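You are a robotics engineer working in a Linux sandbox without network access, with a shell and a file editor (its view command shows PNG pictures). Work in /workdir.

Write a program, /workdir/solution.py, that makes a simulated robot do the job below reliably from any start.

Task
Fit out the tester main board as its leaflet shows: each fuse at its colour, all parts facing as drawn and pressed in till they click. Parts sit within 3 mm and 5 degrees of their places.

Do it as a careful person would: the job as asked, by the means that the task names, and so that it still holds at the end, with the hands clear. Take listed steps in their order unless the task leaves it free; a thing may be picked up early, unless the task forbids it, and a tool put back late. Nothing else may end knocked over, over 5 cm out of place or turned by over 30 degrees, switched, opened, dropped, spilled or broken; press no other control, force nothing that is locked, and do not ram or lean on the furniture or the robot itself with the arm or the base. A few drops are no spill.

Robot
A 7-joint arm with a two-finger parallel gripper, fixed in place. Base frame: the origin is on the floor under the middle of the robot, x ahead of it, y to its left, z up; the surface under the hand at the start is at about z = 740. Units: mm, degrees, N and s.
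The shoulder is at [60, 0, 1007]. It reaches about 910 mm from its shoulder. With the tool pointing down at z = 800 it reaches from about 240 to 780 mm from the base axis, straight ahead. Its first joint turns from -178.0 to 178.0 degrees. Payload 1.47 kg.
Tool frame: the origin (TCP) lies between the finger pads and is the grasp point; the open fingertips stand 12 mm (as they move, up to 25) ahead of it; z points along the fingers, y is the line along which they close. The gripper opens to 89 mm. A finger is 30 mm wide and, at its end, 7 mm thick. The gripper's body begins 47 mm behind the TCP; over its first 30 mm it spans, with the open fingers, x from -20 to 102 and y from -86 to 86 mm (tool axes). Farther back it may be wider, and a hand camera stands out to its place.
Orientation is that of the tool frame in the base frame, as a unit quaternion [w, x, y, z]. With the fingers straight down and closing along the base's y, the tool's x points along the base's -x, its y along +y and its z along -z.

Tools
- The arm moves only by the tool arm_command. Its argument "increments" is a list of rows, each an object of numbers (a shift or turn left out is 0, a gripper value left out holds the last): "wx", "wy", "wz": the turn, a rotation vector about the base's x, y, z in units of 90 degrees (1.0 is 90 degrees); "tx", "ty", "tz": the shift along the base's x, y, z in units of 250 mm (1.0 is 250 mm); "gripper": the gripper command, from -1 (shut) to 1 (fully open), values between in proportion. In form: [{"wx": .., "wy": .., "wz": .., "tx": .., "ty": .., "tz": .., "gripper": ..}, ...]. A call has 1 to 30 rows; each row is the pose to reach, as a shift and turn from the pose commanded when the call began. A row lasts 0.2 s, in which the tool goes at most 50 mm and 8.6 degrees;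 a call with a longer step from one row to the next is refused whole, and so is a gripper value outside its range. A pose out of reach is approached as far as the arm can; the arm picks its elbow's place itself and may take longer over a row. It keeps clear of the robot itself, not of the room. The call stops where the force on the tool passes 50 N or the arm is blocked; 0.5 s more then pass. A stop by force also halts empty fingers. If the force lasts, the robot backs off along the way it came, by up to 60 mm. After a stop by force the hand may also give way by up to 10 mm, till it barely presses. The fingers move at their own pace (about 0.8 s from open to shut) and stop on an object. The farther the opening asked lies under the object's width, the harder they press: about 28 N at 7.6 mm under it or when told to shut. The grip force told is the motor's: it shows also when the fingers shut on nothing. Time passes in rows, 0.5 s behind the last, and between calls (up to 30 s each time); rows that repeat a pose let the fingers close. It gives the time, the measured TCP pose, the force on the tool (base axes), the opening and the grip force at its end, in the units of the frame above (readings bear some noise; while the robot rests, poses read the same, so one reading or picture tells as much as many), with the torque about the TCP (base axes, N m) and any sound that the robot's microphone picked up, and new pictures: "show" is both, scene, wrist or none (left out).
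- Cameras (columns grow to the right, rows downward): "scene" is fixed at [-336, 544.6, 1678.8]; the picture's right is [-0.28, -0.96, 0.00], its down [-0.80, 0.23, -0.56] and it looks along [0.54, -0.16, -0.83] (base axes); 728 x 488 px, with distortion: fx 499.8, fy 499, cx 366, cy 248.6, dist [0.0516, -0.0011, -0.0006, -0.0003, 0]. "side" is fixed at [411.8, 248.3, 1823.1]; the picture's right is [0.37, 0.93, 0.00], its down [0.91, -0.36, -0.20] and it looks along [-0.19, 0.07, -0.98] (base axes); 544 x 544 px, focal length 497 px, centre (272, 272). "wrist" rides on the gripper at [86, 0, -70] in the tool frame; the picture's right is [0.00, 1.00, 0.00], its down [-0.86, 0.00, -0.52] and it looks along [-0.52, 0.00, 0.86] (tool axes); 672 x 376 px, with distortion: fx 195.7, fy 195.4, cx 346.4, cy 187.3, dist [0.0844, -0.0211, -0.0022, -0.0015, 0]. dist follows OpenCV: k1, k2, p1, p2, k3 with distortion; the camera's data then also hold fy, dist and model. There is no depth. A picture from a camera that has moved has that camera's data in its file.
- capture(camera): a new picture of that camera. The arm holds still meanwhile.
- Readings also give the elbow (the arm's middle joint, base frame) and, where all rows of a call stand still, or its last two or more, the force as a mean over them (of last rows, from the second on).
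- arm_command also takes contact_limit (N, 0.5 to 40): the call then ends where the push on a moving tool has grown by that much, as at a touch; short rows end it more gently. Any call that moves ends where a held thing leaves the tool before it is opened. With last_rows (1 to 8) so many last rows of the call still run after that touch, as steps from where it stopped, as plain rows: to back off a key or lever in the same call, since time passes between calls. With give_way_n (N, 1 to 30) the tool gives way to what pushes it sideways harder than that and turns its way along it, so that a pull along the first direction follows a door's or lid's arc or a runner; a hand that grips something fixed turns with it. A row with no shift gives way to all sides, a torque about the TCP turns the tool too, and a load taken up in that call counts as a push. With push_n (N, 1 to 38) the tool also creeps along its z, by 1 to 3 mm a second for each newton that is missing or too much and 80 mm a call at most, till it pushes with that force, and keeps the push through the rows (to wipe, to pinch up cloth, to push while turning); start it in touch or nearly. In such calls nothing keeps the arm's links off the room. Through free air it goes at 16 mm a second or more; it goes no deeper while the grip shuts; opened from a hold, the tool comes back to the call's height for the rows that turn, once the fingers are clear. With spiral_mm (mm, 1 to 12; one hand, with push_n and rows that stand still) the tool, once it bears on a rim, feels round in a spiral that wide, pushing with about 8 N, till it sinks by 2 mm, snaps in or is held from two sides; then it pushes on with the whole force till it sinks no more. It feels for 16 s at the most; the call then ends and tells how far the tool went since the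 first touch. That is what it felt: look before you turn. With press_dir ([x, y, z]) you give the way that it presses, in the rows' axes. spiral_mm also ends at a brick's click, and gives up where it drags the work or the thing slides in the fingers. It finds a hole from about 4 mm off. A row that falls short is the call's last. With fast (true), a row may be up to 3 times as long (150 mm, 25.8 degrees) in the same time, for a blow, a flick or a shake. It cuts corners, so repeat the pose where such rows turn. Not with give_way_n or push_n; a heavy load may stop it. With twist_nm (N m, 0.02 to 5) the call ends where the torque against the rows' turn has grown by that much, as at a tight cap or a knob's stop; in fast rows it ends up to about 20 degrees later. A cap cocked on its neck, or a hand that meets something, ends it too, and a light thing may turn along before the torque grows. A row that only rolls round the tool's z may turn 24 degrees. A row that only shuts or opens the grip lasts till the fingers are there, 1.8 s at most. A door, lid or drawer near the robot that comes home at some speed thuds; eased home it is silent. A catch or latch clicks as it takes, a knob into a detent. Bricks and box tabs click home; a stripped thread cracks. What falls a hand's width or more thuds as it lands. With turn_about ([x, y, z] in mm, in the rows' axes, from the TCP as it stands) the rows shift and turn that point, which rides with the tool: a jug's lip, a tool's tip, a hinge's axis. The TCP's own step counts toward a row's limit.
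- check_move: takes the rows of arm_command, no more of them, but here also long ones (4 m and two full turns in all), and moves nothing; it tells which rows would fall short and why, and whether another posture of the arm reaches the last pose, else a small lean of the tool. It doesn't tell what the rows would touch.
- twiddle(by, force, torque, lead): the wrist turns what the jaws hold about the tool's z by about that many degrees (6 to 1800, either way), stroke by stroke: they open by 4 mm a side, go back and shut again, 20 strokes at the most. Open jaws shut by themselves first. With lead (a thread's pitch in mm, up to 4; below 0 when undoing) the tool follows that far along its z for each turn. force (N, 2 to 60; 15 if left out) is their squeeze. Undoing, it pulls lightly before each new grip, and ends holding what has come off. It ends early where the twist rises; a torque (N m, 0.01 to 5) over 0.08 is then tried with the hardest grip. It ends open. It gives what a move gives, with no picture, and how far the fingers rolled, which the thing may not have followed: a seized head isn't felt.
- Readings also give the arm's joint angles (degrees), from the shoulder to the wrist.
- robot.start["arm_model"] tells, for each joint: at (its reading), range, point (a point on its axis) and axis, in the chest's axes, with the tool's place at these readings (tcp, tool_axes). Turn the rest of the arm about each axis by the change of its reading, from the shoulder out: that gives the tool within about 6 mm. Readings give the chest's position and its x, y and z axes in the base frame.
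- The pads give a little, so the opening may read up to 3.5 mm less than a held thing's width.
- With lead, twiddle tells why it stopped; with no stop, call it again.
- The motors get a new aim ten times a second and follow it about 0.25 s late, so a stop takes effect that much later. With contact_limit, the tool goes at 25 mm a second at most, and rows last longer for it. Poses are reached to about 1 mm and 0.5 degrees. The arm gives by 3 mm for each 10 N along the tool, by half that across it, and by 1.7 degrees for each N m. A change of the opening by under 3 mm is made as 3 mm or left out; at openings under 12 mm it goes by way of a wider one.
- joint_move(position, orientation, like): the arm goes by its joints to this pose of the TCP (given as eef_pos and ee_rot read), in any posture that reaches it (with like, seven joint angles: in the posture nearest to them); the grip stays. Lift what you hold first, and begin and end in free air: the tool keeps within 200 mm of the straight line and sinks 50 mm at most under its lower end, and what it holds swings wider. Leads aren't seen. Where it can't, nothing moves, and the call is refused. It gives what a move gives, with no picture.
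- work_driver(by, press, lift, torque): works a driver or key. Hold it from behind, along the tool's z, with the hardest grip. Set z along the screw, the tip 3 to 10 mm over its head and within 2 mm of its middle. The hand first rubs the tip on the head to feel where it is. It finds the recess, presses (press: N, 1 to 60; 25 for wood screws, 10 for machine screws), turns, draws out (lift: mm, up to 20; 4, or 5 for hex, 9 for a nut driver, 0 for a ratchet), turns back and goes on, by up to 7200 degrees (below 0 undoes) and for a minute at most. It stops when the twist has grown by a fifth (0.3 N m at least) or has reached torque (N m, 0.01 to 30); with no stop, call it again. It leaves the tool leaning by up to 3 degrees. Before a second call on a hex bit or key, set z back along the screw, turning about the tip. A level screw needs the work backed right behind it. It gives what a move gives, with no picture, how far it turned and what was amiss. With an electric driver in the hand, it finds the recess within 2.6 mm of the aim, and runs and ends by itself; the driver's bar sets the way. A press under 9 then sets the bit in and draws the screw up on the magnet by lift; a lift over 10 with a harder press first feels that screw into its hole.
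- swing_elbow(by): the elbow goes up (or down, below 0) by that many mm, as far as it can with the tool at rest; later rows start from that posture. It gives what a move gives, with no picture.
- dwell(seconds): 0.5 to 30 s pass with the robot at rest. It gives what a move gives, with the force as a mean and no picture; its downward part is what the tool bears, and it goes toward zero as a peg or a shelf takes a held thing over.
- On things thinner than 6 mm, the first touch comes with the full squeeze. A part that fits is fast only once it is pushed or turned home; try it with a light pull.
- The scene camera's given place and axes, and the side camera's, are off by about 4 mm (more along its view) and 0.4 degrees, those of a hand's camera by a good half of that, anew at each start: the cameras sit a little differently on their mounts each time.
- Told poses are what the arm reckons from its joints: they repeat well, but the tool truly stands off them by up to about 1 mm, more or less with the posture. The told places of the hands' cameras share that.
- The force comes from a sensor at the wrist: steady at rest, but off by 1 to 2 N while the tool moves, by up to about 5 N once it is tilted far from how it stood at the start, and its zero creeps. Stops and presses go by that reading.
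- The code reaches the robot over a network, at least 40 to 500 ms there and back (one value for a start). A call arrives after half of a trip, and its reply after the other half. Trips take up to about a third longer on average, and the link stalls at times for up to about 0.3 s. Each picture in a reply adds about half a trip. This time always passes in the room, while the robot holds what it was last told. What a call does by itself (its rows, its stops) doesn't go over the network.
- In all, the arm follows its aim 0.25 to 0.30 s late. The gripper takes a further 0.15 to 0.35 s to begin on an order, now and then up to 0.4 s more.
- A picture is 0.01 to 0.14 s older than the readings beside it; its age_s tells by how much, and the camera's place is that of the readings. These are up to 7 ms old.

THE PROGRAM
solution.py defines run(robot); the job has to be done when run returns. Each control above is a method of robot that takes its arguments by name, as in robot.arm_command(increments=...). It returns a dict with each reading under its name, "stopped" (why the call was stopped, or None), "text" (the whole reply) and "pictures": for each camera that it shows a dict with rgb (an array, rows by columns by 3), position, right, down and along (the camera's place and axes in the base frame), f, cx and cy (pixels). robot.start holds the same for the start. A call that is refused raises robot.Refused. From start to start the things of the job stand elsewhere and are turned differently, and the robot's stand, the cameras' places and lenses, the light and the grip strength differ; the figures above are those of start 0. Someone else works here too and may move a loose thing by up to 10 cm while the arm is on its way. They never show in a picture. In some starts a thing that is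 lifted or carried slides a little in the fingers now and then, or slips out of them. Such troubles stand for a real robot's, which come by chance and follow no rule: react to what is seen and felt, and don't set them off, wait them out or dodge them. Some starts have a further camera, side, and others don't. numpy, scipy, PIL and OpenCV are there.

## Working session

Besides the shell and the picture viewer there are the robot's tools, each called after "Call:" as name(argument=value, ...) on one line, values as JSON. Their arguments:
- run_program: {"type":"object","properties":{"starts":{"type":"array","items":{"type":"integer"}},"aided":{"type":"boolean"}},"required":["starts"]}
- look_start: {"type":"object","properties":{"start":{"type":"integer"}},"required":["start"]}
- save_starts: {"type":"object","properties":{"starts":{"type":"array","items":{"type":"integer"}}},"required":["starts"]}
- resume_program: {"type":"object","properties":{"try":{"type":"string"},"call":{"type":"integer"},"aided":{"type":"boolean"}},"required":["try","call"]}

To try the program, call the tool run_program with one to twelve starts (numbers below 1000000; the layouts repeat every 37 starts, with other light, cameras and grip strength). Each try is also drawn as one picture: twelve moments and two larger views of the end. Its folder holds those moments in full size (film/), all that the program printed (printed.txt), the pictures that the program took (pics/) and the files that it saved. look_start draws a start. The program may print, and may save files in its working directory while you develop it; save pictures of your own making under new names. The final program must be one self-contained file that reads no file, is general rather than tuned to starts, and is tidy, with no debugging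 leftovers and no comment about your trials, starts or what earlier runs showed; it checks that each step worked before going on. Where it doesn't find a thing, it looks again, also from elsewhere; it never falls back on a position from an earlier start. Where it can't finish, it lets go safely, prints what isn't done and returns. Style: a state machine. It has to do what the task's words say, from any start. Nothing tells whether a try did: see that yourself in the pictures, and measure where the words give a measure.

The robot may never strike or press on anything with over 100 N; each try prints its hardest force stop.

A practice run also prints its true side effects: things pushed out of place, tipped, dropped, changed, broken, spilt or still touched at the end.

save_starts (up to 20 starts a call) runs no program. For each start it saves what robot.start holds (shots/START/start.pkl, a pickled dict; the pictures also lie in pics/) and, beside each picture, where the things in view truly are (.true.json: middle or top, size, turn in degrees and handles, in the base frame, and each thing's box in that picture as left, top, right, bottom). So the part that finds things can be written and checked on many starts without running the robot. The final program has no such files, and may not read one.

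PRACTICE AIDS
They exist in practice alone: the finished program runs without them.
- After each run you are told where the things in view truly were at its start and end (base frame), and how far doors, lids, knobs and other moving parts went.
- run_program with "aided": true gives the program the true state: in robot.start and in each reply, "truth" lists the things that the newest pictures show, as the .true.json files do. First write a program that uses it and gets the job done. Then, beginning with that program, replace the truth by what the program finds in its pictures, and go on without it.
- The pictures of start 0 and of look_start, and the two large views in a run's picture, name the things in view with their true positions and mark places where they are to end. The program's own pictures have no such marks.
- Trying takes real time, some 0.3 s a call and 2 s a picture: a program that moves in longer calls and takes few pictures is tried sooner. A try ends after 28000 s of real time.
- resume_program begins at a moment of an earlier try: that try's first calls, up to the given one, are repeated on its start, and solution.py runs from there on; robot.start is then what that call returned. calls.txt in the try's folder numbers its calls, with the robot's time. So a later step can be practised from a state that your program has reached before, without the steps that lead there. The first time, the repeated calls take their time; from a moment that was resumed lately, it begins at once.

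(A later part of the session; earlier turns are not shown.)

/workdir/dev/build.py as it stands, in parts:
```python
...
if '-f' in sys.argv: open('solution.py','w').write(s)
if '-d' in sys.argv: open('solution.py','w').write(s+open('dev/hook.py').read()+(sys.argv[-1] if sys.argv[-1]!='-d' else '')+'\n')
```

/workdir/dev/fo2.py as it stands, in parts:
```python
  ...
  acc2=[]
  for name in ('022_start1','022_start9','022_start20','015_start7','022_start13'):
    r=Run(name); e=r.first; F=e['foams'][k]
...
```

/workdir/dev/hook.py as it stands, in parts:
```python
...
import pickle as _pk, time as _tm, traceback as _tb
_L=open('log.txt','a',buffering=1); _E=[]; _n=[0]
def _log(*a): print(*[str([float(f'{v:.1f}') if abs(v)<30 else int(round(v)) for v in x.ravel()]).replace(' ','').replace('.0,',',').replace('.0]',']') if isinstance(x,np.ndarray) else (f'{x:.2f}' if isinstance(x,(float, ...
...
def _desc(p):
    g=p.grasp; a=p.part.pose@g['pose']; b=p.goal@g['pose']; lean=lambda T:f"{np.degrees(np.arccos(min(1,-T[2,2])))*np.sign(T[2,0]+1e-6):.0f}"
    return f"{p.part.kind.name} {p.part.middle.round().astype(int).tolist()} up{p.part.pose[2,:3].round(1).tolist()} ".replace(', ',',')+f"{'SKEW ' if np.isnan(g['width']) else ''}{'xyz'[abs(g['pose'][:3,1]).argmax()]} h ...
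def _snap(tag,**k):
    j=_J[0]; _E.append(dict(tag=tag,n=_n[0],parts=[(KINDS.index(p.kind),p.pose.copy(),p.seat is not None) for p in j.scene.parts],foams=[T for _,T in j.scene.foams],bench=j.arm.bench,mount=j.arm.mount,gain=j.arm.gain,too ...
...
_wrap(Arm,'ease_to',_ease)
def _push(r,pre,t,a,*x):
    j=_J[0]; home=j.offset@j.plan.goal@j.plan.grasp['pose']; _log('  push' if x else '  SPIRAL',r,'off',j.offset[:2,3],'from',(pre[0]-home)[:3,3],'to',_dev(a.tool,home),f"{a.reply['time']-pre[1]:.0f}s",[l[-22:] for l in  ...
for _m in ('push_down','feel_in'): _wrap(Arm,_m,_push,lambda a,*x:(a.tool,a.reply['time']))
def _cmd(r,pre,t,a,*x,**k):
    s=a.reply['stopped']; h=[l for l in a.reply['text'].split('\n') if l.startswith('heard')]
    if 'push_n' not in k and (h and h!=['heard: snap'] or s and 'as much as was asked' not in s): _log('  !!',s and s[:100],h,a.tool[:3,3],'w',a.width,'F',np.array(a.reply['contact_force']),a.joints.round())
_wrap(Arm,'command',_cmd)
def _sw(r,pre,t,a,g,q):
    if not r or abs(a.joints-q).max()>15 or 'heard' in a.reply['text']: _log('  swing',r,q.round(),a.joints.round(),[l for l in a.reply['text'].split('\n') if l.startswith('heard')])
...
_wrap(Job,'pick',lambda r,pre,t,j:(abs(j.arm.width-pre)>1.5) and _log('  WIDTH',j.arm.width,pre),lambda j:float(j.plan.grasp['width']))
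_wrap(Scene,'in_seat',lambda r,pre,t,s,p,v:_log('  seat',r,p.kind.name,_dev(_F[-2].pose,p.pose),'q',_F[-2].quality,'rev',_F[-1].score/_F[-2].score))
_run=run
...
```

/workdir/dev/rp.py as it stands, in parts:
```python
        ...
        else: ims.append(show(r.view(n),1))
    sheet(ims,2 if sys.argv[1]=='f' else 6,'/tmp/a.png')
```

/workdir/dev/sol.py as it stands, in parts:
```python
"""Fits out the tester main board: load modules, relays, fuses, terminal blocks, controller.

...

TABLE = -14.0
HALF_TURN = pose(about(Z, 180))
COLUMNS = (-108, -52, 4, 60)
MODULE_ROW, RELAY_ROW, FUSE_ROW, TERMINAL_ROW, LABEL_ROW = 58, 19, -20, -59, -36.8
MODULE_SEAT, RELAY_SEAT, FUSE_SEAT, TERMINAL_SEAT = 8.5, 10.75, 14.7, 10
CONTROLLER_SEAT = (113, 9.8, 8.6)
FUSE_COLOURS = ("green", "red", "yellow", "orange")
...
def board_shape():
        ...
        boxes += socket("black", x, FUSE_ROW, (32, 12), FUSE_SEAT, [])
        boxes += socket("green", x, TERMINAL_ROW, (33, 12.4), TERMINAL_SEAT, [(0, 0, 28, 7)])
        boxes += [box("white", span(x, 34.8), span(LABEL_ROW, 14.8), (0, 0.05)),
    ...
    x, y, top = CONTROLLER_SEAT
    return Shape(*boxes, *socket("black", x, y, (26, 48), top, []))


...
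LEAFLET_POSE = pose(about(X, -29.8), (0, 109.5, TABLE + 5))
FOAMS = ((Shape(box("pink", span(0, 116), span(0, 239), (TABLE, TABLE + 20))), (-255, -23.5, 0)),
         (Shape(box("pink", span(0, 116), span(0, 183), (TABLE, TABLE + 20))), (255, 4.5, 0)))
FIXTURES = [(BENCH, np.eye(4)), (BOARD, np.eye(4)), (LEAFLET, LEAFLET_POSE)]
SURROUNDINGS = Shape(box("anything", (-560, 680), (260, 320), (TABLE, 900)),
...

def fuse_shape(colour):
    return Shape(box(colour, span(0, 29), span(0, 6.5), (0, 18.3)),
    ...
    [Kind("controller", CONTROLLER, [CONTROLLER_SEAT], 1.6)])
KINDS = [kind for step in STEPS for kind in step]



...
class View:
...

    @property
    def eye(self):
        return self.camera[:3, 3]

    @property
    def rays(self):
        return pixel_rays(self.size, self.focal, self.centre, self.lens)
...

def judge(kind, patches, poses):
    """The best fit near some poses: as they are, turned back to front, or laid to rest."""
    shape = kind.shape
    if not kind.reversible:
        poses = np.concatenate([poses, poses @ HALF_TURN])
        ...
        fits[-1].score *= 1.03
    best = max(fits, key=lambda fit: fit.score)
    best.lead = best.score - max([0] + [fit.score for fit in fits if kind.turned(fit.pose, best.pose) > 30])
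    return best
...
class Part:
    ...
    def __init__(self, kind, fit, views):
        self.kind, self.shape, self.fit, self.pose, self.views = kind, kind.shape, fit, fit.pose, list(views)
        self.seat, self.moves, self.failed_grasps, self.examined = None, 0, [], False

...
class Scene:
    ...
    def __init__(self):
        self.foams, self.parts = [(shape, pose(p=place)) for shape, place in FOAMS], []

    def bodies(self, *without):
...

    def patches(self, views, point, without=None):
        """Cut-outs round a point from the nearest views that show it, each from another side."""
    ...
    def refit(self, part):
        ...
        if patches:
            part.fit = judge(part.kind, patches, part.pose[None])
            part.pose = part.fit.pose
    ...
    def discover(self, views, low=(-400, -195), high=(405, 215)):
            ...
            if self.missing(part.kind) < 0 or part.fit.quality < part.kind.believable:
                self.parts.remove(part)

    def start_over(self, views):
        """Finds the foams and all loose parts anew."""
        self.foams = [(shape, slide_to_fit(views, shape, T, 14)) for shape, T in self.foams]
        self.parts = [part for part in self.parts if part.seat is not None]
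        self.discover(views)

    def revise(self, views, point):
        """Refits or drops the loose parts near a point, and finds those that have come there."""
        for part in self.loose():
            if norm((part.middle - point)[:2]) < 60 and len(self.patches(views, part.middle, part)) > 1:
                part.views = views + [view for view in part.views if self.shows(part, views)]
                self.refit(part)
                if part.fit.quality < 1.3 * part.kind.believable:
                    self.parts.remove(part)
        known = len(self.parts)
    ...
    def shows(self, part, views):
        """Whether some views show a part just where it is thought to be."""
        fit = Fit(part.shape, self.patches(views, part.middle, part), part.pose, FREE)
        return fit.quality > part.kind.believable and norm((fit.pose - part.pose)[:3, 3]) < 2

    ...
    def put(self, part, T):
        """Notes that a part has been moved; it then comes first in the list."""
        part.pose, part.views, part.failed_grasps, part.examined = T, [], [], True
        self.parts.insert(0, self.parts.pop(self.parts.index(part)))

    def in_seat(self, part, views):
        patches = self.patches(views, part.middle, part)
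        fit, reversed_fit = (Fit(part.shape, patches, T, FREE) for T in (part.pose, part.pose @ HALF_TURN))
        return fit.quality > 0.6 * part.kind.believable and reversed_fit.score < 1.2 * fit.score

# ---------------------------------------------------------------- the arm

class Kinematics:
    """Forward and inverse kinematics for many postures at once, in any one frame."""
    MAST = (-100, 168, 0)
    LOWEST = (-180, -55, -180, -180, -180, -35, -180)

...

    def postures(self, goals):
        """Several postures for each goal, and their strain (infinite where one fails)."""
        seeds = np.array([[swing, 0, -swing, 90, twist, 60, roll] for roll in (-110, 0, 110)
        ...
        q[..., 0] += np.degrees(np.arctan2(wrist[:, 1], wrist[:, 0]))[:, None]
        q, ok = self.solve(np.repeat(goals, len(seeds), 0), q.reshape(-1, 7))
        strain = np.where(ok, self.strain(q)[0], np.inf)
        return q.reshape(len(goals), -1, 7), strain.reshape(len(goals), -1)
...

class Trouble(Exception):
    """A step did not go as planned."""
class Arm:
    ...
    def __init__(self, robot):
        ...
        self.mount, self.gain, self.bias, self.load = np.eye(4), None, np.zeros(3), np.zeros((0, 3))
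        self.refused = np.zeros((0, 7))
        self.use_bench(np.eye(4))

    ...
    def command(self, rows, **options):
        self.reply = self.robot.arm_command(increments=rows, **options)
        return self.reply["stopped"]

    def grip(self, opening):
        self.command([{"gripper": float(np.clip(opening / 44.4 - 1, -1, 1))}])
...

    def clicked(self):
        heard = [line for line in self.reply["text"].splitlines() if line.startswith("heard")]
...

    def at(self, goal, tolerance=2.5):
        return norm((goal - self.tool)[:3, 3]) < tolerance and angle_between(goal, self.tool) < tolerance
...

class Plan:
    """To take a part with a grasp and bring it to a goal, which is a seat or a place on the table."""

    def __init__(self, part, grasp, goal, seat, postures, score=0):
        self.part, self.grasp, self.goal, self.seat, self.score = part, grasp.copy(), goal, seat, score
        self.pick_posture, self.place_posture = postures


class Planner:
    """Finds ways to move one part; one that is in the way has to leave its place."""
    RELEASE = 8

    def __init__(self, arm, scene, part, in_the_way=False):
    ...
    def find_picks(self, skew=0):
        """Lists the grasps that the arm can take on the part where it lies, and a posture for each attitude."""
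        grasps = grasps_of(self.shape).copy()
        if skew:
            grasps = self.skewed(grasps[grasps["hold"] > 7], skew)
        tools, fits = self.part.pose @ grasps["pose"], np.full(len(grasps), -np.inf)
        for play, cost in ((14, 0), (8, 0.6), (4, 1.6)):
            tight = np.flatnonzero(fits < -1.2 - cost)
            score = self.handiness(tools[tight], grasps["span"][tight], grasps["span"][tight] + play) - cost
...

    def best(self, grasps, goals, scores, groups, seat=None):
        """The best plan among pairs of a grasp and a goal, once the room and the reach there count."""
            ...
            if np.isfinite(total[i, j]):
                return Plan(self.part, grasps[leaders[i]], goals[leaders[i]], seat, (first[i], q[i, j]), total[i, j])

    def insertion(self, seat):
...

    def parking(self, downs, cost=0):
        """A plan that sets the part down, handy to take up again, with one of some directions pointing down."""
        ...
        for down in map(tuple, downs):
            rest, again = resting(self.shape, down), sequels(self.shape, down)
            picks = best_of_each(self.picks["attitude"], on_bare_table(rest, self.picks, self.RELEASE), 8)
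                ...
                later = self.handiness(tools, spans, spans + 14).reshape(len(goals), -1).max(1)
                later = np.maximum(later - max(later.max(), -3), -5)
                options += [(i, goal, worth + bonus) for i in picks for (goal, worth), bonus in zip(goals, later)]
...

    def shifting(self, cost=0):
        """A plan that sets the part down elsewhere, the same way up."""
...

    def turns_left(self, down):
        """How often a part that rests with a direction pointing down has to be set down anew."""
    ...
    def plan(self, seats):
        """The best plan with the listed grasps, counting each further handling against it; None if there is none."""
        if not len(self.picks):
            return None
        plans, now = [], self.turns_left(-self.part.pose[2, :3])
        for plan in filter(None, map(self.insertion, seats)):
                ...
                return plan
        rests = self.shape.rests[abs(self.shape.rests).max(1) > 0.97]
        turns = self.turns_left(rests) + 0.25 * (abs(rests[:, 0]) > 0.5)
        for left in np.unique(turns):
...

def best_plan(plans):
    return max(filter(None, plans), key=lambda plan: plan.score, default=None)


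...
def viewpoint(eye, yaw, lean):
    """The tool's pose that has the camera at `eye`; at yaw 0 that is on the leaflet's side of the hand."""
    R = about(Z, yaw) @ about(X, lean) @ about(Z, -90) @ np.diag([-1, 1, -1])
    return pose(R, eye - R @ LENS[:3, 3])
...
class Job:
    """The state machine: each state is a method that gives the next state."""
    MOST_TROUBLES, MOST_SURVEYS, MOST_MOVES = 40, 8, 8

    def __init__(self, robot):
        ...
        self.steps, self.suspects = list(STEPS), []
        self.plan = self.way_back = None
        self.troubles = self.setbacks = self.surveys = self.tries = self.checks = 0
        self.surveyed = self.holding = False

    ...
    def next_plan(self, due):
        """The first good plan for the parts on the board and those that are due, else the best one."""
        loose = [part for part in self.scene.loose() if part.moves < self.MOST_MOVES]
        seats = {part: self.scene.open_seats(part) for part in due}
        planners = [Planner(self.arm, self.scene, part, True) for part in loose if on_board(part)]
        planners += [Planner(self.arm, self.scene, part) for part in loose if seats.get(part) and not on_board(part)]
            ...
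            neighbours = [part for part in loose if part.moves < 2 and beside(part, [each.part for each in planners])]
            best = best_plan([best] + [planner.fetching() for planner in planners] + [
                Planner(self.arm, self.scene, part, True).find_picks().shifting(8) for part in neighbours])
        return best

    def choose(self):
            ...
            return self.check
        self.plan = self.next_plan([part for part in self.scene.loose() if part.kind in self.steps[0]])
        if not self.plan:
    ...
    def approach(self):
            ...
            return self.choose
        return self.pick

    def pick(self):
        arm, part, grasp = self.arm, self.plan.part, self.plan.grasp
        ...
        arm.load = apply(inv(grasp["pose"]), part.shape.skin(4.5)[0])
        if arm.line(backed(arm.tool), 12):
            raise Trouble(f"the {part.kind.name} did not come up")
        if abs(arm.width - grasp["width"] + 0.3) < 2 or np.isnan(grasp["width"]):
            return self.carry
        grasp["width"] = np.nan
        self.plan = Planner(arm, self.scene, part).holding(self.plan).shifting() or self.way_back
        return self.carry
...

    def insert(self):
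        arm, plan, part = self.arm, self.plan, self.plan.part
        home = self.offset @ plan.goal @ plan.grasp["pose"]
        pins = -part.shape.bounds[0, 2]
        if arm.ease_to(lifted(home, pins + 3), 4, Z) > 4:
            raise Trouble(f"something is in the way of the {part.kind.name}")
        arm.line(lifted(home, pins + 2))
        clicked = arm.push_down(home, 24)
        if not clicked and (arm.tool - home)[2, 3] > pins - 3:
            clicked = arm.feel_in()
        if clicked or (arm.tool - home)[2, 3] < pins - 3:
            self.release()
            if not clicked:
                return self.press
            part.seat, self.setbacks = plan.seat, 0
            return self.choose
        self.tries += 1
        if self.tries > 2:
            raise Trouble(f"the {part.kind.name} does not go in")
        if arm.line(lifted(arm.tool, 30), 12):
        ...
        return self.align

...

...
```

```bash
cd /workdir/dev && export OMP_NUM_THREADS=1 OPENBLAS_NUM_THREADS=1 && python3 build.py && cat > rj.py <<'EOF'
"""offline Job from an event of a run"""
from rp import *
import os
class FR:
    Refused=KeyError
    def __init__(s,start): s.start=start
def job_at(r,e):
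    f=r.d+'/start.pkl'; s0=pickle.load(open(f if os.path.exists(f) else f"/workdir/shots/{r.d.split('start')[1]}/start.pkl",'rb'))
    j=Job(FR(s0)); a=j.arm; a.use_bench(e['bench']); j.scene,part=r.scene(e); T=e['bench']@e['tool']
    a.reply={'eef_pos':T[:3,3],'ee_rot':np.roll(Rotation.from_matrix(T[:3,:3]).as_quat(),1),'joint angles':e['joints'],'grip_width':e['width']}
    return j,part
EOF
cat > /tmp/d.py <<'EOF'
from rj import *
r=Run('015_start3')
es=[e for e in r.E if e['tag']=='plan' and e['part'] is not None and abs(e['parts'][e['part']][1][0,3]+171)<8 and 'yellow' in KINDS[e['parts'][e['part']][0]].name]
for e in es[:3]:
    j,p=job_at(r,e); a=j.arm; rel=j.relief(); a.reply['grip_width']=int(e['grasp']['opening'])
    goal=a.over(backed(p.pose@e['grasp']['pose']),rel); q,st=a.postures((p.pose@e['grasp']['pose'])[None],rel); post=q[0,st[0].argmin()]
    (n,),(ok,)=a.model.solve(goal,post[None],12,False); print('from',a.tool[:3,3].round(),a.joints.round(),'to',goal[:3,3].round(),post.round(),n.round(),ok)
    for route in list(a.routes(goal,n))[:25:4]:
        stops=np.concatenate([a.joints[None],route]); q=np.concatenate([np.linspace(x,y,int(abs(y-x).max()/2.5)+3)[1:] for x,y in zip(stops,stops[1:])])
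        tools,joints,_=a.model.forward(q); g=rel.gap(tools,a.outline,Relief.WIDE)
        print('  ',len(route),'low',apply(tools,a.outline)[...,2].min().round(),'gap',g.min().round(),g.argmin(),len(g),'clear',a.model.clear(joints,rel).mean().round(2))
EOF
PYTHONPATH=. python3 /tmp/d.py 2>&1 | cut -c1-220
```

```text
Traceback (most recent call last):
  File "/tmp/d.py", line 1, in <module>
    from rj import *
  File "/workdir/dev/rj.py", line 2, in <module>
    from rp import *
  File "/workdir/dev/rp.py", line 1, in <module>
    from det import *
  File "/workdir/dev/det.py", line 1, in <module>
    from cal import *
  File "/workdir/dev/cal.py", line 1, in <module>
    from sol import *
  File "/workdir/dev/sol.py", line 11, in <module>
    import cv2
ModuleNotFoundError: No module named 'cv2'
```

```bash
cd /workdir/dev && export OMP_NUM_THREADS=1 OPENBLAS_NUM_THREADS=1 && cp /tmp/d.py d.py && python3 d.py 2>&1 | cut -c1-220
```

```text
from [-109.  -19.   80.] [61. 33.  1. 94. -1. 53. 17.] to [-168.   25.   80.] [ 69.  67.  -0.  42.  -9.  85. -87.] [ 69.  73.  -2.  23.  -7.  99. -89.] False
   1 low 48.0 gap 11.0 0 44 clear 1.0
   3 low 48.0 gap 13.0 0 48 clear 1.0
   3 low 48.0 gap 17.0 0 47 clear 1.0
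from [-109.  -19.   80.] [61. 33.  1. 94. -1. 53. 17.] to [-168.   25.   80.] [70. 67. -3. 42. -6. 85. 92.] [70. 73. -5. 23. -5. 98. 90.] False
   1 low 48.0 gap 11.0 0 31 clear 1.0
   3 low 48.0 gap 13.0 0 40 clear 1.0
   3 low 48.0 gap 19.0 0 35 clear 1.0
from [-53. -43.  77.] [105.  26. -42. 129.  49.   5. 158.] to [-170.   24.   79.] [ 63.  67.   2.  42.   2.  85. -92.] [ 63.  72.   3.  23.   2.  99. -91.] False
   1 low 20.0 gap 2.0 18 101 clear 1.0
   3 low 47.0 gap 14.0 3 105 clear 1.0
   3 low 48.0 gap 18.0 1 105 clear 1.0
   3 low 48.0 gap 18.0 0 105 clear 1.0
```

```bash
cd /workdir/dev && cat ed.py; cat dimfit.py | head -50
```

```text
import os; os.chdir('/workdir')
def sub(f,a,b,n=1):
    f=f if '/' in f else next('src/'+x for x in os.listdir('src') if x.startswith(f)); s=open(f).read(); assert a in s,(f,a); open(f,'w').write(s.replace(a,b,n))
def block(f,start,end,new):
    f=f if '/' in f else next('src/'+x for x in os.listdir('src') if x.startswith(f)); s=open(f).read(); a=s.index(start); b=s.index(end,a+1) if end else len(s); open(f,'w').write(s[:a]+new+s[b:])
from cal import *
def dimfit(build,g,items,reaches,planar=False,step=2,prior=.5,scale=None):
    """items: list of [views, pose, depths]; fits dims g and the poses"""
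    keys=list(g); g0=np.array([g[k] for k in keys],float); x=g0.copy()
    for it,reach in enumerate(reaches):
        S=build(dict(zip(keys,x))); D=[build(dict(zip(keys,x+e*.01))) for e in np.eye(len(x))]
        dl=np.array([(d.low-S.low)*100 for d in D]); dh=np.array([(d.high-S.high)*100 for d in D])
        R=[];M=[];W=[]
        for i,(views,T) in enumerate(items):
            for v in views:
                p,s,m,w=v.edges(S,T,step,reach,getattr(v,'depth',None))
                if not len(p): continue
                q=apply(inv(T),p); f=(q[:,None]-S.low)/(S.high-S.low)
                on=((abs(f)<1e-4)|(abs(f-1)<1e-4)).sum(2)*((f>-1e-4)&(f<1+1e-4)).all(2)*S.sharp; o=on.argmax(1); f=f[np.arange(len(o)),o]
                row=np.zeros((len(p),len(x)+6*len(items)))
                row[:,:len(x)]=((dl[:,o]*(1-f)+dh[:,o]*f)*(s@T[:3,:3])).sum(2).T
                row[:,len(x)+6*i:len(x)+6*i+6]=twist_rows(p,s,T[:3,3]); R.append(row);M.append(m);W.append(w)
        R,M,W=map(np.concatenate,(R,M,W))
        pr=np.r_[np.full(len(x),prior if it else 1e5),([.01,.01,1e7,1e7,1e7,.01] if planar else [.01]*6)*len(items)]
        d=robust_solve(R,M,W,reach/4,pr,np.r_[g0-x,[0]*6*len(items)]); x=x+d[:len(x)]
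        for i,item in enumerate(items): item[1]=nudged(item[1],d[len(x)+6*i:][:6])
    print({k:round(float(a),2) for k,a in zip(keys,x)},'inl',round(W@(abs(M)<.7)/W.sum(),2),len(M))
    return dict(zip(keys,x))
```

```bash
cd /workdir/dev && export OMP_NUM_THREADS=1 OPENBLAS_NUM_THREADS=1 && cat > cf.py <<'EOF'
from rp import *
from dimfit import dimfit
def build(g): return Shape(
    box("maroon", span(0, g['w']), span(0, g['l']), (2.5, 4.1)),
    box("metal", span(0, g['sw']), (g['s0'], g['s1']), (4.1, g['sh'])),
    box("white", span(0, 20), (g['l0'], g['l1']), (g['sh'], g['sh']+.05)),
    box("metal", span(0, g['uw']), (g['u0'], g['u1']), (4.1, g['uh'])),
    *[box("black", span(x, 2.5), span(0, 40), (0, 2.5), False) for x in (-9, 9)],
    *[box("gold", span(x, 0.6), span(0, length), (-7, 0), False) for x, length in ((-9, 29), (9, 39))])
g=dict(w=26,l=52,sw=23.6,s0=-10.8,s1=24.9,sh=11.9,l0=-4.9,l1=19.3,uw=8.6,u0=-26.6,u1=-19.5,uh=7.2)
items=[]; ims=[]
for name in ('022_start1','022_start9','022_start20','015_start7','022_start13','015_start3','015_start5','015_start8'):
    r=Run(name); sc,_=r.scene(r.first); V=[r.view(n) for n in range(1,20)]
    p=[p for p in sc.parts if p.kind.name=='controller'][0]
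    P=[v.patch(p.middle,42,2.5).against(sc.bodies(p)) for v in nearest_views(V,p.middle,5)]
    items.append([P,p.pose])
g=dimfit(build,g,items,(4,4,4,3,3,3,2,2),prior=.1); S=build(g)
for P,T in items: ims+=[show(P[0],1),overlay(P[0],S,T,1)]
sheet(ims,6,'/tmp/a.png')
EOF
python3 cf.py 2>&1 | tail -5
```

```text
{'w': 25.54, 'l': 50.82, 'sw': 23.72, 's0': -10.24, 's1': 25.48, 'sh': 11.62, 'l0': -4.32, 'l1': 19.71, 'uw': 8.66, 'u0': -25.94, 'u1': -18.7, 'uh': 6.77} inl 0.57 7694
```

View /tmp/a.png

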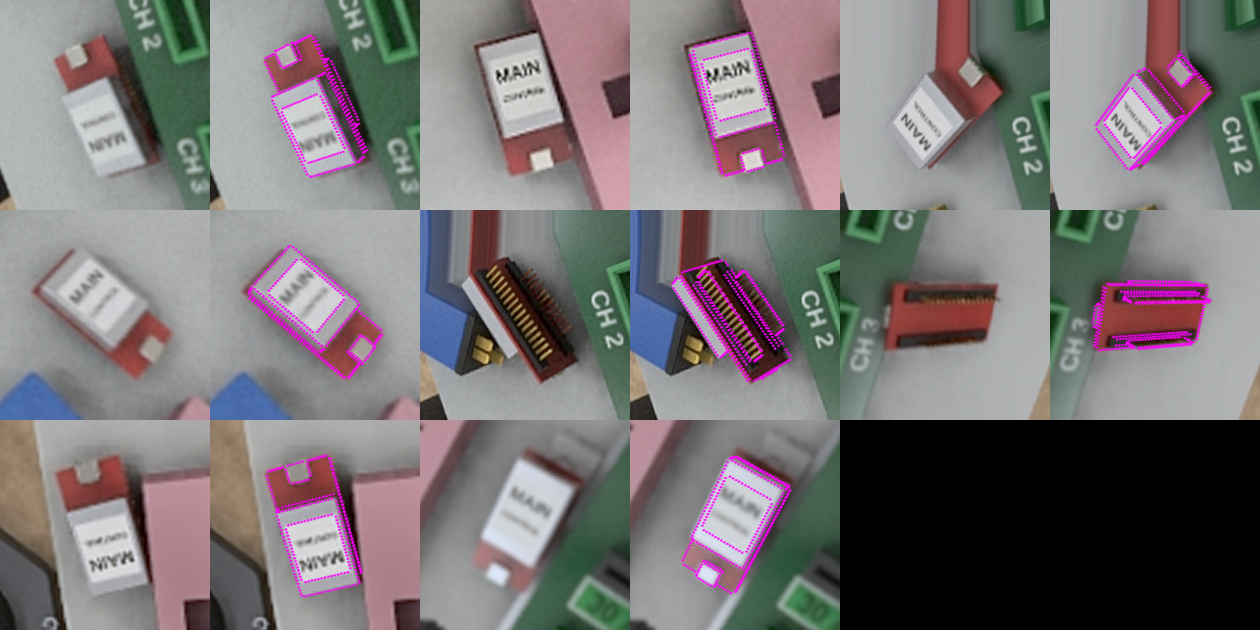

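```bash
cd /workdir/dev && cat > /tmp/e1.py <<'EOF'
import sys; sys.path.insert(0,'/workdir/dev')
from ed import *
# ---- models
sub('22','MODULE_SEAT, RELAY_SEAT, FUSE_SEAT, TERMINAL_SEAT = 8.5, 10.75, 14.7, 10\nCONTROLLER_SEAT = (113, 9.8, 8.6)','MODULE_SEAT, RELAY_SEAT, FUSE_SEAT, TERMINAL_SEAT = 8.5, 10.75, 14.7, 10.7\nCONTROLLER_SEAT = (113, 8.6, 8.6)')
sub('22','socket("green", x, TERMINAL_ROW, (33, 12.4), TERMINAL_SEAT, [(0, 0, 28, 7)])','socket("green", x, TERMINAL_ROW - 0.8, (33, 12.4), TERMINAL_SEAT - 0.7, [(0, 0, 28, 7)])')
sub('22','58, 19, -20, -59, -36.8','58, 19, -20, -58.2, -36.8')
sub('22','socket("black", x, y, (26, 48), top, [])','socket("black", x, y + 1.2, (26, 48), top, [])')
block('22','    box("maroon"','    *[box("black", span(x, 2.5), span(0, 40)','''    box("maroon", span(0, 25.5), span(0, 50.8), (2.5, 4.1)),
    box("metal", span(0, 23.7), (-10.2, 25.3), (4.1, 11.7)),
    box("white", span(0, 20), (-4.3, 19.7), (11.7, 11.75)),
    box("metal", span(0, 8.6), (-26, -18.7), (4.1, 6.9)),
''')
sub('22','FIXTURES = [','''POCKETS = (  # in each foam, as (x, y, width, depth)
    np.array([(x, *rest) for x in (-32, 32) for rest in ((101.3, 21, 15), (51.4, 21, 15), (8.5, 25, 2), (-28.6, 25, 2))]
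             + [(0, -88.6, 20, 40)]),
    np.array([(x, *rest) for x in (-32, 32) for rest in ((73.3, 22, 18), (23.3, 22, 18), (-24.6, 28, 7), (-71.4, 28, 7))]))
FIXTURES = [''')
sub('22','def fuse_shape(colour):','BLADE_ENDS = grid((-11, -5, 5, 11), [0], [-12.6])\n\n\ndef fuse_shape(colour):')
sub('22','KINDS = [kind for step in STEPS for kind in step]\n\n','KINDS, FUSES = [kind for step in STEPS for kind in step], STEPS[2]\n')
# ---- parts
sub('34','''def judge(kind, patches, poses):
    """The best fit near some poses: as they are, turned back to front, or laid to rest."""
    shape = kind.shape
''','''def judge(kind, patches, poses, trust=0):
    """The best fit near some poses: as they are, turned back to front, or laid to rest.

    Fits that face as the first pose does have their score raised by `trust`.
    """
    shape, first = kind.shape, poses[0]
''')
sub('34','''    best = max(fits, key=lambda fit: fit.score)
    best.lead''','''    for fit in fits:
        fit.score += trust * (kind.turned(fit.pose, first) < 60)
    best = max(fits, key=lambda fit: fit.score)
    best.lead''')
sub('34','judge(part.kind, patches, part.pose[None])','judge(part.kind, patches, part.pose[None], 300 * (part.moves > 0))')
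sub('34','''        self.foams, self.parts = [(shape, pose(p=place)) for shape, place in FOAMS], []
''','''        self.foams, self.parts, self.gone = [(shape, pose(p=place)) for shape, place in FOAMS], [], []
''')
sub('34','''    def patches(self, views''','''    def wedged(self, part):
        """Whether a part is a fuse that sticks in a foam with a blade beside the foam's pockets."""
        for (shape, T), pockets in zip(self.foams, POCKETS):
            ends = apply(inv(T) @ part.pose, BLADE_ENDS)
            in_foam = ((ends > shape.bounds[0]) & (ends < shape.bounds[1] + Z)).all(1)
            in_pocket = (abs(ends[:, None, :2] - pockets[:, :2]) < pockets[:, 2:] / 2 + 2.5).all(2).any(1)
            if part.kind in FUSES and part.pose[2, 2] > 0.85 and (in_foam & ~in_pocket).sum() > 1:
                return True
        return False

    def seat_under(self, part):
        """The free seat in which a part stands, if any."""
        for seat in self.free_seats(part.kind):
            if norm((part.pose - seat)[:3, 3] * (2, 2, 1)) < 6.5 and part.kind.turned(part.pose, seat) < 12:
                return seat

    def drop(self, part):
        """Forgets where a part is."""
        self.parts.remove(part)
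        self.gone.append(part)

    def recall(self, part):
        """Gives a part that has been found anew the history of the nearest one of its kind that was lost."""
        lost = [old for old in self.gone if old.kind is part.kind]
        if lost:
            old = min(lost, key=lambda old: norm(old.middle - part.middle))
            part.moves, part.failed_grasps = old.moves, old.failed_grasps
            self.gone.remove(old)

    def patches(self, views''')
sub('34','''                self.parts.remove(part)

    def start_over''','''                self.parts.remove(part)
        for part in self.parts[known:]:
            self.recall(part)

    def start_over''')
sub('34','''"""Finds the foams and all loose parts anew."""''','''"""Finds the foams anew, and all loose parts but those that show where they were put."""''')
sub('34','''        self.parts = [part for part in self.parts if part.seat is not None]
''','''        for part in self.loose():
            if not (part.moves and self.shows(part, views)):
                self.drop(part)
''')
sub('34','''        """Refits or drops the loose parts near a point, and finds those that have come there."""
''','''        """Refits or drops the loose things near a point, and finds those that have come there."""
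        for i, (shape, T) in enumerate(self.foams):
            if len(views) > 1 and (abs(apply(inv(T), point[None])) < shape.size / 2)[0, :2].all():
                self.foams[i] = shape, slide_to_fit(views, shape, T, 7)
''')
sub('34','''                if part.fit.quality < 1.3 * part.kind.believable:
                    self.parts.remove(part)''','''                if part.fit.quality < 1.3 * part.kind.believable:
                    self.drop(part)''')
sub('34','''        fit = Fit(part.shape, self.patches(views, part.middle, part), part.pose, FREE)
        return fit.quality > part.kind.believable and''','''        patches = self.patches(views, part.middle, part)
        fit = patches and Fit(part.shape, patches, part.pose, FREE)
        return bool(fit) and fit.quality > 1.2 * part.kind.believable and''')
block('34','    def in_seat',None,'''    def in_seat(self, part, views):
        """Whether some views show a part right down in its seat and facing as it should."""
        patches = self.patches(views, part.middle, part)
        if not patches:
            return True
        fit, *rivals = (Fit(part.shape, patches, T, FREE) for T in (part.pose, part.pose @ HALF_TURN, lifted(part.pose, 4)))
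        best = max([fit] + [rival for rival in rivals if rival.score > 1.1 * fit.score], key=lambda fit: fit.score)
        return (best.quality > 0.6 * part.kind.believable and norm((best.pose - part.seat)[:3, 3]) < 2.6
                and part.kind.turned(best.pose, part.seat) < 8)
''')
# ---- arm
sub('40','LOWEST = (-180, -55, -180, -180, -180, -35, -180)','LOWEST = (-180, -55, -180, -180, -180, -15, -180)')
sub('40','''    def postures(self, goals):
        """Several postures for each goal, and their strain (infinite where one fails)."""''','''    def postures(self, goals):
        """Several postures for each goal, and their strain; infinite where one fails or can't lift the tool clear."""''')
sub('40','''        q, ok = self.solve(np.repeat(goals, len(seeds), 0), q.reshape(-1, 7))
''','''        goals = np.repeat(goals, len(seeds), 0)
        q, ok = self.solve(goals, q.reshape(-1, 7))
        ok &= self.solve(lifted(goals, np.maximum(92 - goals[:, 2, 3], 0)), q, 8, False)[1]
''')
sub('40','''class Trouble(Exception):''','''def rocked(tools, angle):
    """Poses tilted sideways about the outer edge of one fingertip, with a fuse's length between the fingers."""
    edge = np.array([0, np.sign(angle) * (29 / 2 + 7), finger_tip(29)])
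    return tools @ pose(about(X, angle), edge) @ pose(p=-edge)


class Trouble(Exception):''')
sub('40','''        self.refused = np.zeros((0, 7))
''','''        self.refused, self.clicks = np.zeros((0, 7)), 0
''')
sub('40','''    @property
    def outline(self):''','''    @property
    def force(self):
        return self.bench[:3, :3].T @ self.reply.get("mean force", self.reply["contact_force"])

    @property
    def outline(self):''')
sub('40','''        self.reply = self.robot.arm_command(increments=rows, **options)
''','''        self.reply = self.robot.arm_command(increments=rows, **options)
        heard = [line for line in self.reply["text"].splitlines() if line.startswith("heard")]
        self.clicks += any("snap" in line or "click" in line for line in heard)
''')
block('40','    def clicked(self):','    def at(self','''    def nudge(self, shift):
        """Shifts the place that the motors aim at, and rests there to feel the force."""
        return self.command([dict(zip(("tx", "ty", "tz"), (self.bench[:3, :3] @ shift / 250).tolist()))] * 3)

    def push_down(self, floor, force, zero):
        """Pushes down till it clicks, gets below a height or takes a force, then eases off.

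        The arm yields askew under load, which would jam the pins; so each step also gives way sideways.
        """
        clicks, aim, felt = self.clicks, self.tool[:3, 3], self.force - zero
        for _ in range(25):
            if self.clicks > clicks or self.tool[2, 3] < floor or felt[2] > force:
                break
            step = np.r_[np.clip(felt[:2] / 4, -1.5, 1.5), -2.2]
            if self.nudge(step):
                return
            aim, felt = aim + step, self.force - zero
        if felt[2] > 4:
            self.nudge(self.tool[:3, 3] - aim)

    def feel_in(self):
        """Feels round for the slots under what is held, till it sinks into them."""
        self.command([{"tz": 0.0}] * 4, push_n=9, spiral_mm=2.5, press_dir=[0, 0, -1])

''')
# ---- plan
sub('50','''class Plan:
    """To take a part with a grasp and bring it to a goal, which is a seat or a place on the table."""

    def __init__(self, part, grasp, goal, seat, postures, score=0):
        self.part, self.grasp, self.goal, self.seat, self.score = part, grasp.copy(), goal, seat, score
        self.pick_posture, self.place_posture = postures
''','''def touches(part, tools, width):
    """Grasps of a width from poses of the tool in the bench frame."""
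    grasps = np.zeros(len(tools), GRASP)
    grasps["pose"], grasps["attitude"] = inv(part.pose) @ tools, np.arange(len(tools))
    grasps["span"] = grasps["width"] = width
    return grasps


class Plan:
    """To take a part with a grasp and bring it to a goal, which is a seat or a place on the table.

    `manner` names the state that deals with the part once the hand is over it.
    """

    def __init__(self, part, grasp, goal, seat, postures, score=0, manner="pick"):
        self.part, self.grasp, self.goal, self.seat, self.score = part, grasp.copy(), goal, seat, score
        (self.pick_posture, self.place_posture), self.manner = postures, manner
''')
sub('50','    RELEASE = 8\n','    RELEASE, ROCK = 8, 18\n')
sub('50','''        """Lists the grasps that the arm can take on the part where it lies, and a posture for each attitude."""
        grasps = grasps_of(self.shape).copy()
        if skew:
            grasps = self.skewed(grasps[grasps["hold"] > 7], skew)
        tools, fits = self.part.pose @ grasps["pose"], np.full(len(grasps), -np.inf)
        for play, cost in ((14, 0), (8, 0.6), (4, 1.6)):
''','''        """Lists the grasps by which the part can be lifted from where it lies."""
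        grasps = grasps_of(self.shape).copy()
        if self.scene.wedged(self.part):
            return self
        return self.rate(self.skewed(grasps[grasps["hold"] > 7], skew) if skew else grasps)

    def rate(self, grasps, plays=((14, 0), (8, 0.6), (4, 1.6))):
        """Lists those of some grasps that the arm can take, with an opening, a score and a posture for each."""
        tools, fits = self.part.pose @ grasps["pose"], np.full(len(grasps), -np.inf)
        for play, cost in plays:
''')
sub('50','''    def best(self, grasps, goals, scores, groups, seat=None):''','''    def best(self, grasps, goals, scores, groups, seat=None, manner="pick"):''')
sub('50','''                return Plan(self.part, grasps[leaders[i]], goals[leaders[i]], seat, (first[i], q[i, j]), total[i, j])
''','''                grasp, goal = grasps[leaders[i]], goals[leaders[i]]
                return Plan(self.part, grasp, goal, seat, (first[i], q[i, j]), total[i, j], manner)
''')
sub('50','''    def parking(self, downs, cost=0):''','''    def prospects(self, goals, down):
        """How handy the part is to take up at each of some poses with a direction pointing down."""
        again = sequels(self.shape, down)
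        tools, spans = (goals[:, None] @ again["pose"]).reshape(-1, 4, 4), np.tile(again["span"], len(goals))
        return self.handiness(tools, spans, spans + 14).reshape(len(goals), -1).max(1)

    def parking(self, downs, cost=0):''')
block('50','            rest, again = resting','                later = np.maximum(later','''            rest = resting(self.shape, down)
            picks = best_of_each(self.picks["attitude"], on_bare_table(rest, self.picks, self.RELEASE), 8)
            goals = [(pose(about(Z, yaw), (*place, 0)) @ rest, worth) for place, worth in spots for yaw in range(0, 360, 30)]
            if len(picks) and goals:
                later = self.prospects(np.array([goal for goal, _ in goals]), down)
''')
block('50','    def shifting','    def turns_left','''    def steady_rests(self):
        """The ways to rest that are square to the part's sides and not too tall to stand."""
        rests = self.shape.rests
        return rests[(abs(rests).max(1) > 0.97) & (abs(rests) @ self.shape.size < 45)]

    def shifting(self, cost=0):
        """A plan that sets the part down elsewhere, as nearly the same way up as it can rest."""
        rests = self.steady_rests()
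        likeness = -rests @ self.part.pose[2, :3]
        return self.parking(rests[likeness > likeness.max() - 0.3], cost)

''')
sub('50','''        if not len(self.picks):
            return None
        plans, now''','''        if not len(self.picks):
            return self.rocking() if self.scene.wedged(self.part) else None
        plans, now''')
sub('50','rests = self.shape.rests[abs(self.shape.rests).max(1) > 0.97]\n        turns','rests = self.steady_rests()\n        turns')
sub('50','''

def best_plan(plans):''','''
    def rocking(self):
        """A plan to hold a wedged fuse by its ends, with the fingertips on the foam and room to rock."""
        T = self.part.pose
        yaws = np.degrees(np.arctan2(T[1, 0], T[0, 0])) + np.array([-90, 90])
        tools = pose(about(Z, yaws) @ DOWNWARD, np.r_[self.part.middle[:2], FOAM_TOP + 2.5 + finger_tip(29)])
        grasps, spans = touches(self.part, tools, 29), np.full(2, 29)
        grasps["score"] = np.minimum(*[room(self.relief, rocked(tools, side * self.ROCK), spans, spans + 4)
                                       for side in (-1, 1)]) / 4
        picks = self.rate(grasps).picks
        return self.best(picks, np.tile(T, (len(picks), 1, 1)), picks["score"], picks["attitude"], manner="loosen")

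    def dragging(self):
        """A plan that slides the part over the table, under the shut fingers, to where it is handier."""
        shape, T, middle = self.shape, self.part.pose, self.part.middle
        top = Relief([(shape, T)]).height[(Relief.SNUG, *(middle[:2] - Relief.CORNER).astype(int))]
        if shape.lowest(T) > TABLE + 2.5:
            return None
        yaws, leans = grid(range(0, 360, 30), (0, -15, 15)).T
        tips = pose(about(Z, yaws) @ about(X, leans) @ DOWNWARD, np.r_[middle[:2], top])
        tools = lifted(tips, 7 * abs(tips[:, 2, 1])) @ pose(p=-finger_tip(0) * Z)
        picks = self.rate(touches(self.part, tools, 0), [(0, 0)]).picks
        changes = grid(*[np.arange(-75, 76, 15)] * 2, [0], [0], [0], (0, -45, 45, -90, 90))
        shares = np.linspace(0, 1, 11)
        paths = nudged(T, changes[:, None] * shares[:, None], shape.middle)
        rubbing = (self.relief.gaps(paths, shape.wire(5)[0], Relief.TIGHT) < -2.5).sum(2)
        ends = apply(paths[:, -1], shape.middle[None])[:, 0]
        free = (rubbing <= rubbing[:, :1] * (shares < 0.45)).all(1) & (ends[:, 0] < 365) & (ends[:, 1] > -150)
        if not len(picks) or not free.any():
            return None
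        goals = paths[free, -1]
        worth = self.prospects(goals, tuple(-T[2, :3])) - abs(changes[free]).sum(1) / 120 - 4 - self.idling()
        each, best = grid(range(len(picks)), np.argsort(-worth)[:10]).T.astype(int)
        halfway = room(self.relief, paths[free, 5][best] @ picks["pose"][each], picks["span"][each], picks["span"][each])
        scores = picks["score"][each] + worth[best] + halfway / 4
        return self.best(picks[each], goals[best], scores, np.arange(len(each)), manner="drag")

    def slide_out(self):
        """The least level shift that takes the held part from under anything that overhangs it."""
        shifts = grid(*[np.arange(-12, 13, 2)] * 2, [1.5])
        moves = pose(p=shifts)
        free = self.relief.gap(moves @ self.part.pose, self.shape.wire(5)[0], Relief.TIGHT) > -3
        free &= self.relief.gap(moves @ self.arm.tool, finger_points(*[round(self.arm.width)] * 2), Relief.TIGHT) > -1
        if free.any() and self.shape.lowest(self.part.pose) < TABLE + 3:
            return shifts[free][norm(shifts[free], axis=1).argmin()]
        return np.zeros(3)


def best_plan(plans):''')
sub('22','HALF_TURN = pose(about(Z, 180))','HALF_TURN, DOWNWARD = pose(about(Z, 180)), np.diag([-1, 1, -1])')
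sub('22','TABLE = -14.0','TABLE, FOAM_TOP = -14.0, 6.0')
sub('22','(TABLE, TABLE + 20)','(TABLE, FOAM_TOP)',2)
# ---- job
sub('60','np.diag([-1, 1, -1])','DOWNWARD',1)
sub('60','MOST_TROUBLES, MOST_SURVEYS, MOST_MOVES = 40, 8, 8','MOST_TROUBLES, MOST_SURVEYS, MOST_MOVES, MOST_ROCKS = 40, 12, 12, 120')
sub('60','''        self.plan = self.way_back = None
        self.troubles = self.setbacks = self.surveys = self.tries = self.checks = 0
''','''        self.plan, self.way_back, self.offset = None, None, np.eye(4)
        self.troubles = self.setbacks = self.surveys = self.tries = self.checks = self.rocks = 0
''')
sub('60','''        loose = [part for part in self.scene.loose() if part.moves < self.MOST_MOVES]
''','''        loose = [part for part in self.scene.loose() if part.moves < self.MOST_MOVES
                 and (self.rocks < self.MOST_ROCKS or not self.scene.wedged(part))]
''')
sub('60','''            best = best_plan([best] + [planner.fetching() for planner in planners] + [
                Planner(self.arm, self.scene, part, True).find_picks().shifting(8) for part in neighbours])
''','''            plans = [Planner(self.arm, self.scene, part, True).find_picks().shifting(8) for part in neighbours]
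            plans += [way(planner) for planner in planners for way in (Planner.fetching, Planner.dragging)]
            best = best_plan([best] + plans)
''')
sub('60','''        self.plan = self.next_plan(''','''        for part in self.scene.loose():
            seat = self.scene.seat_under(part)
            if seat is not None and not part.pressed:
                self.plan = Plan(part, np.zeros((), GRASP), seat, seat, (None, None))
                return self.press
        self.plan = self.next_plan(''')
sub('34','self.seat, self.moves, self.failed_grasps, self.examined = None, 0, [], False','self.seat, self.moves, self.failed_grasps, self.examined, self.pressed = None, 0, [], False, False')
sub('34','part.pose, part.views, part.failed_grasps, part.examined = T, [], [], True','part.pose, part.views, part.failed_grasps, part.examined, part.pressed = T, [], [], True, False')
sub('34','part.moves, part.failed_grasps = old.moves, old.failed_grasps','part.moves, part.failed_grasps, part.pressed = old.moves, old.failed_grasps, old.pressed')
sub('60','''        return self.pick

''','''        return getattr(self, self.plan.manner)

    def loosen(self):
        """Rocks a wedged fuse on each fingertip in turn; that holds the foam down and walks the fuse out."""
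        arm, part, grasp = self.arm, self.plan.part, self.plan.grasp
        tool = lifted(part.pose @ grasp["pose"], -2.5)
        self.suspects.append(part.middle)
        self.rocks += 1
        if arm.ease_to(lifted(tool, -1.5), 4) > 4.5:
            raise Trouble(f"the fingers met something on their way to the {part.kind.name}")
        for side in (1, -1) * 3:
            arm.grip(0)
            if abs(arm.width - grasp["width"] - 1) > 3:
                raise Trouble(f"the fingers missed the {part.kind.name}")
            self.rocks += 1
            for share in (1 / 3, 2 / 3, 1):
                if arm.line(lifted(rocked(tool, side * share * Planner.ROCK), -3.5), 5):
                    break
            fingers_forced = arm.width > grasp["width"] + 0.9
            arm.grip(grasp["opening"])
            if not fingers_forced:
                break
            arm.line(lifted(tool, 1.5), 5)
            arm.line(lifted(tool, -1.5), 5)
        arm.line(backed(arm.tool), 8)
        part.failed_grasps.clear()
        return self.choose

    def drag(self):
        """Slides a part along under the tips of the shut fingers."""
        arm, plan, part = self.arm, self.plan, self.plan.part
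        self.suspects.append(part.middle)
        part.moves += 1
        if not 1 < arm.ease_to(lifted(part.pose @ plan.grasp["pose"], -5), 3, Z) < 8:
            raise Trouble(f"the fingertips missed the {part.kind.name}")
        held = inv(part.pose) @ arm.tool
        arm.nudge(-1.5 * Z)
        arm.line(plan.goal @ held, 6, contact_limit=9)
        self.scene.put(part, arm.tool @ inv(held))
        self.suspects[-1], self.tries = part.middle, 0
        arm.line(lifted(arm.tool, 30), 8)
        return self.choose

''')
sub('60','''        if arm.line(backed(arm.tool), 12):
            raise Trouble(f"the {part.kind.name} did not come up")
        if abs(''','''        planner = Planner(arm, self.scene, part)
        slide = planner.slide_out()
        if slide[:2].any():
            arm.line(pose(p=slide) @ arm.tool, 4, contact_limit=6)
        clear = backed(arm.tool)
        if all(arm.line(clear, 6, contact_limit=7) for _ in range(2)):
            raise Trouble(f"the {part.kind.name} did not come up")
        if abs(''')
sub('60','self.plan = Planner(arm, self.scene, part).holding(self.plan).shifting() or self.way_back','self.plan = planner.holding(self.plan).shifting() or self.way_back')
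block('60','    def insert(self):','    def set_down','''    def insert(self):
        """Lowers the pins into their slots, feeling for them if need be, and pushes till the part clicks."""
        arm, plan, part = self.arm, self.plan, self.plan.part
        home = self.offset @ plan.goal @ plan.grasp["pose"]
        pins, floor = -part.shape.bounds[0, 2], home[2, 3]
        entered = floor + min(pins / 2 + 2, 7)
        if arm.ease_to(lifted(home, pins + 3), 4, Z) > 4:
            raise Trouble(f"something is in the way of the {part.kind.name}")
        arm.nudge((lifted(home, pins + 1.5) - arm.tool)[:3, 3])
        clicks, zero = arm.clicks, arm.force
        arm.push_down(entered, 8, zero)
        if arm.clicks == clicks and arm.tool[2, 3] > entered:
            arm.feel_in()
        if arm.clicks == clicks and arm.tool[2, 3] < floor + pins - 1.5:
            arm.push_down(floor - 3, 30, zero)
        if arm.clicks > clicks or arm.tool[2, 3] < entered:
            self.release()
            if arm.clicks == clicks:
                return self.press
            part.seat, self.setbacks = plan.seat, 0
            return self.choose
        self.tries += 1
        if self.tries > 2:
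            if part.fit.lead < 250:
                part.pose, self.way_back.goal = part.pose @ HALF_TURN, self.way_back.goal @ HALF_TURN
                self.way_back.grasp["pose"] = HALF_TURN @ self.way_back.grasp["pose"]
            raise Trouble(f"the {part.kind.name} does not go in")
        if arm.line(lifted(arm.tool, 30), 12):
            raise Trouble(f"the {part.kind.name} did not come up")
        return self.align

    def press(self):
        """Presses a part that stands in its seat home with the shut fingers."""
        arm, part, seat, relief = self.arm, self.plan.part, self.plan.seat, self.relief()
        part.pressed = True
        arm.rise(relief)
        arm.grip(0)
        top = seat[:3, 3] + (part.shape.bounds[1, 2] + finger_tip(0)) * Z
        if arm.aim(pose(about(Z, np.arange(0, 360, 90)) @ DOWNWARD, top), relief, (0, 1, 0, 1)):
            goal = pose(arm.tool[:3, :3], top)
            arm.ease_to(lifted(goal, 8), 4)
            arm.nudge(np.zeros(3))
            clicks = arm.clicks
            arm.push_down(top[2] - 3, 32, arm.force)
            if arm.clicks > clicks or abs(arm.tool[2, 3] - top[2]) < 1.6:
                part.seat, part.pose = seat, seat
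            arm.line(lifted(arm.tool, 30), 12)
        if part.seat is None:
            self.suspects.append(part.middle)
        return self.choose

''')
sub('60','self.scene.parts.remove(self.plan.part)','self.scene.drop(self.plan.part)')
sub('60','''            part.seat = None
            self.suspects''','''            part.seat, part.pressed = None, False
            self.suspects''')
# ---- hook
h='dev/hook.py'
block(h,'def _push(','def _cmd(','''def _push(r,pre,t,a,*x):
    j=_J[0]; ins=j.holding; home=j.offset@j.plan.goal@j.plan.grasp['pose'] if ins else pose(a.tool[:3,:3],j.plan.seat[:3,3]+(j.plan.part.shape.bounds[1,2]+finger_tip(0))*Z)
    if x and x[1]==8 and a.tool[2,3]<x[0] and a.clicks==pre[2]: return
    _log(('  push' if ins else '  PRESS') if x else '  SPIRAL',a.clicks>pre[2],x[1] if x else '','from',(pre[0]-home)[:3,3],'to',_dev(a.tool,home),f"{a.reply['time']-pre[1]:.0f}s",'Fmax',max(_N,key=lambda f:f[2])-x[2] if x and _N else '',(a.reply['stopped'] or '')[17:50])
_N=[]; _wrap(Arm,'nudge',lambda r,pre,t,a,s:_N.append(a.force))
for _m in ('push_down','feel_in'): _wrap(Arm,_m,_push,lambda a,*x:(a.tool,a.reply['time'],a.clicks,_N.clear()))
_wrap(Planner,'slide_out',lambda r,*x:r[:2].any() and _log('  slide',r))
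''')
sub(h,"""+(f'IN {p.seat[0,3]:.0f}'""","""+(p.manner.upper()+' ')*(p.manner!='pick')+(f'IN {p.seat[0,3]:.0f}'""")
sub(h,"""_log('  seat',r,p.kind.name,_dev(_F[-2].pose,p.pose),'q',_F[-2].quality,'rev',_F[-1].score/_F[-2].score)""","""_log('  seat',r,p.kind.name,_dev(_F[-3].pose,p.pose),'q',_F[-3].quality,'rev',_F[-2].score/_F[-3].score,'up',_F[-1].score/_F[-3].score,(_F[-1].pose-p.pose)[2,3])""")
EOF
python3 /tmp/e1.py && python3 build.py && export OMP_NUM_THREADS=1 OPENBLAS_NUM_THREADS=1 && cat > d.py <<'EOF'
from rj import *
exec(open('hook.py').read().split('def _snap')[0].replace("open('log.txt','a',buffering=1)","sys.stdout"))
r=Run('015_start5'); e=[e for e in r.E if e['tag']=='plan'][-1]; j,_=job_at(r,e)
for p in j.scene.loose()[1:]:
    t=time.time(); pl=j.next_plan([p]); print(pl and _desc(pl),pl and rotvec(pl.goal[:3,:3]@p.pose[:3,:3].T).round(),time.time()-t)
    if pl: p.pose=pl.goal; pl=j.next_plan([p]); print('   then',pl and _desc(pl))
for name in ('022_start1','022_start9','022_start20','015_start7','022_start13','015_start5','015_start8','015_start3'):
    r=Run(name); j,_=job_at(r,r.first)
    for p in j.scene.parts:
        if j.scene.wedged(p): pl=Planner(j.arm,j.scene,p).find_picks().plan(p.kind.seats); print(name,p.kind.name,pl and _desc(pl))
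r=Run('015_start3')
e=[e for e in r.E if e['tag']=='plan' and e['part'] is not None and abs(e['parts'][e['part']][1][0,3]+171)<8 and 'yellow' in KINDS[e['parts'][e['part']][0]].name][0]
j,p=job_at(r,e); print(_desc(j.next_plan([p])))
EOF
python3 d.py 2>&1 | cut -c1-200 | tail -30
```

```text
Traceback (most recent call last):
  File "/workdir/dev/d.py", line 5, in <module>
    t=time.time(); pl=j.next_plan([p]); print(pl and _desc(pl),pl and rotvec(pl.goal[:3,:3]@p.pose[:3,:3].T).round(),time.time()-t)
                      ~~~~~~~~~~~^^^^^
  File "/workdir/dev/sol.py", line 1790, in next_plan
    plans += [way(planner) for planner in planners for way in (Planner.fetching, Planner.dragging)]
              ~~~^^^^^^^^^
  File "/workdir/dev/sol.py", line 1615, in dragging
    picks = self.rate(touches(self.part, tools, 0), [(0, 0)]).picks
            ~~~~~~~~~^^^^^^^^^^^^^^^^^^^^^^^^^^^^^^^^^^^^^^^^
  File "/workdir/dev/sol.py", line 1484, in rate
    cost[grasps["attitude"][leaders]] = strain.min(1)
    ~~~~^^^^^^^^^^^^^^^^^^^^^^^^^^^^^
ValueError: shape mismatch: value array of shape (99,) could not be broadcast to indexing result of shape (11,)
```

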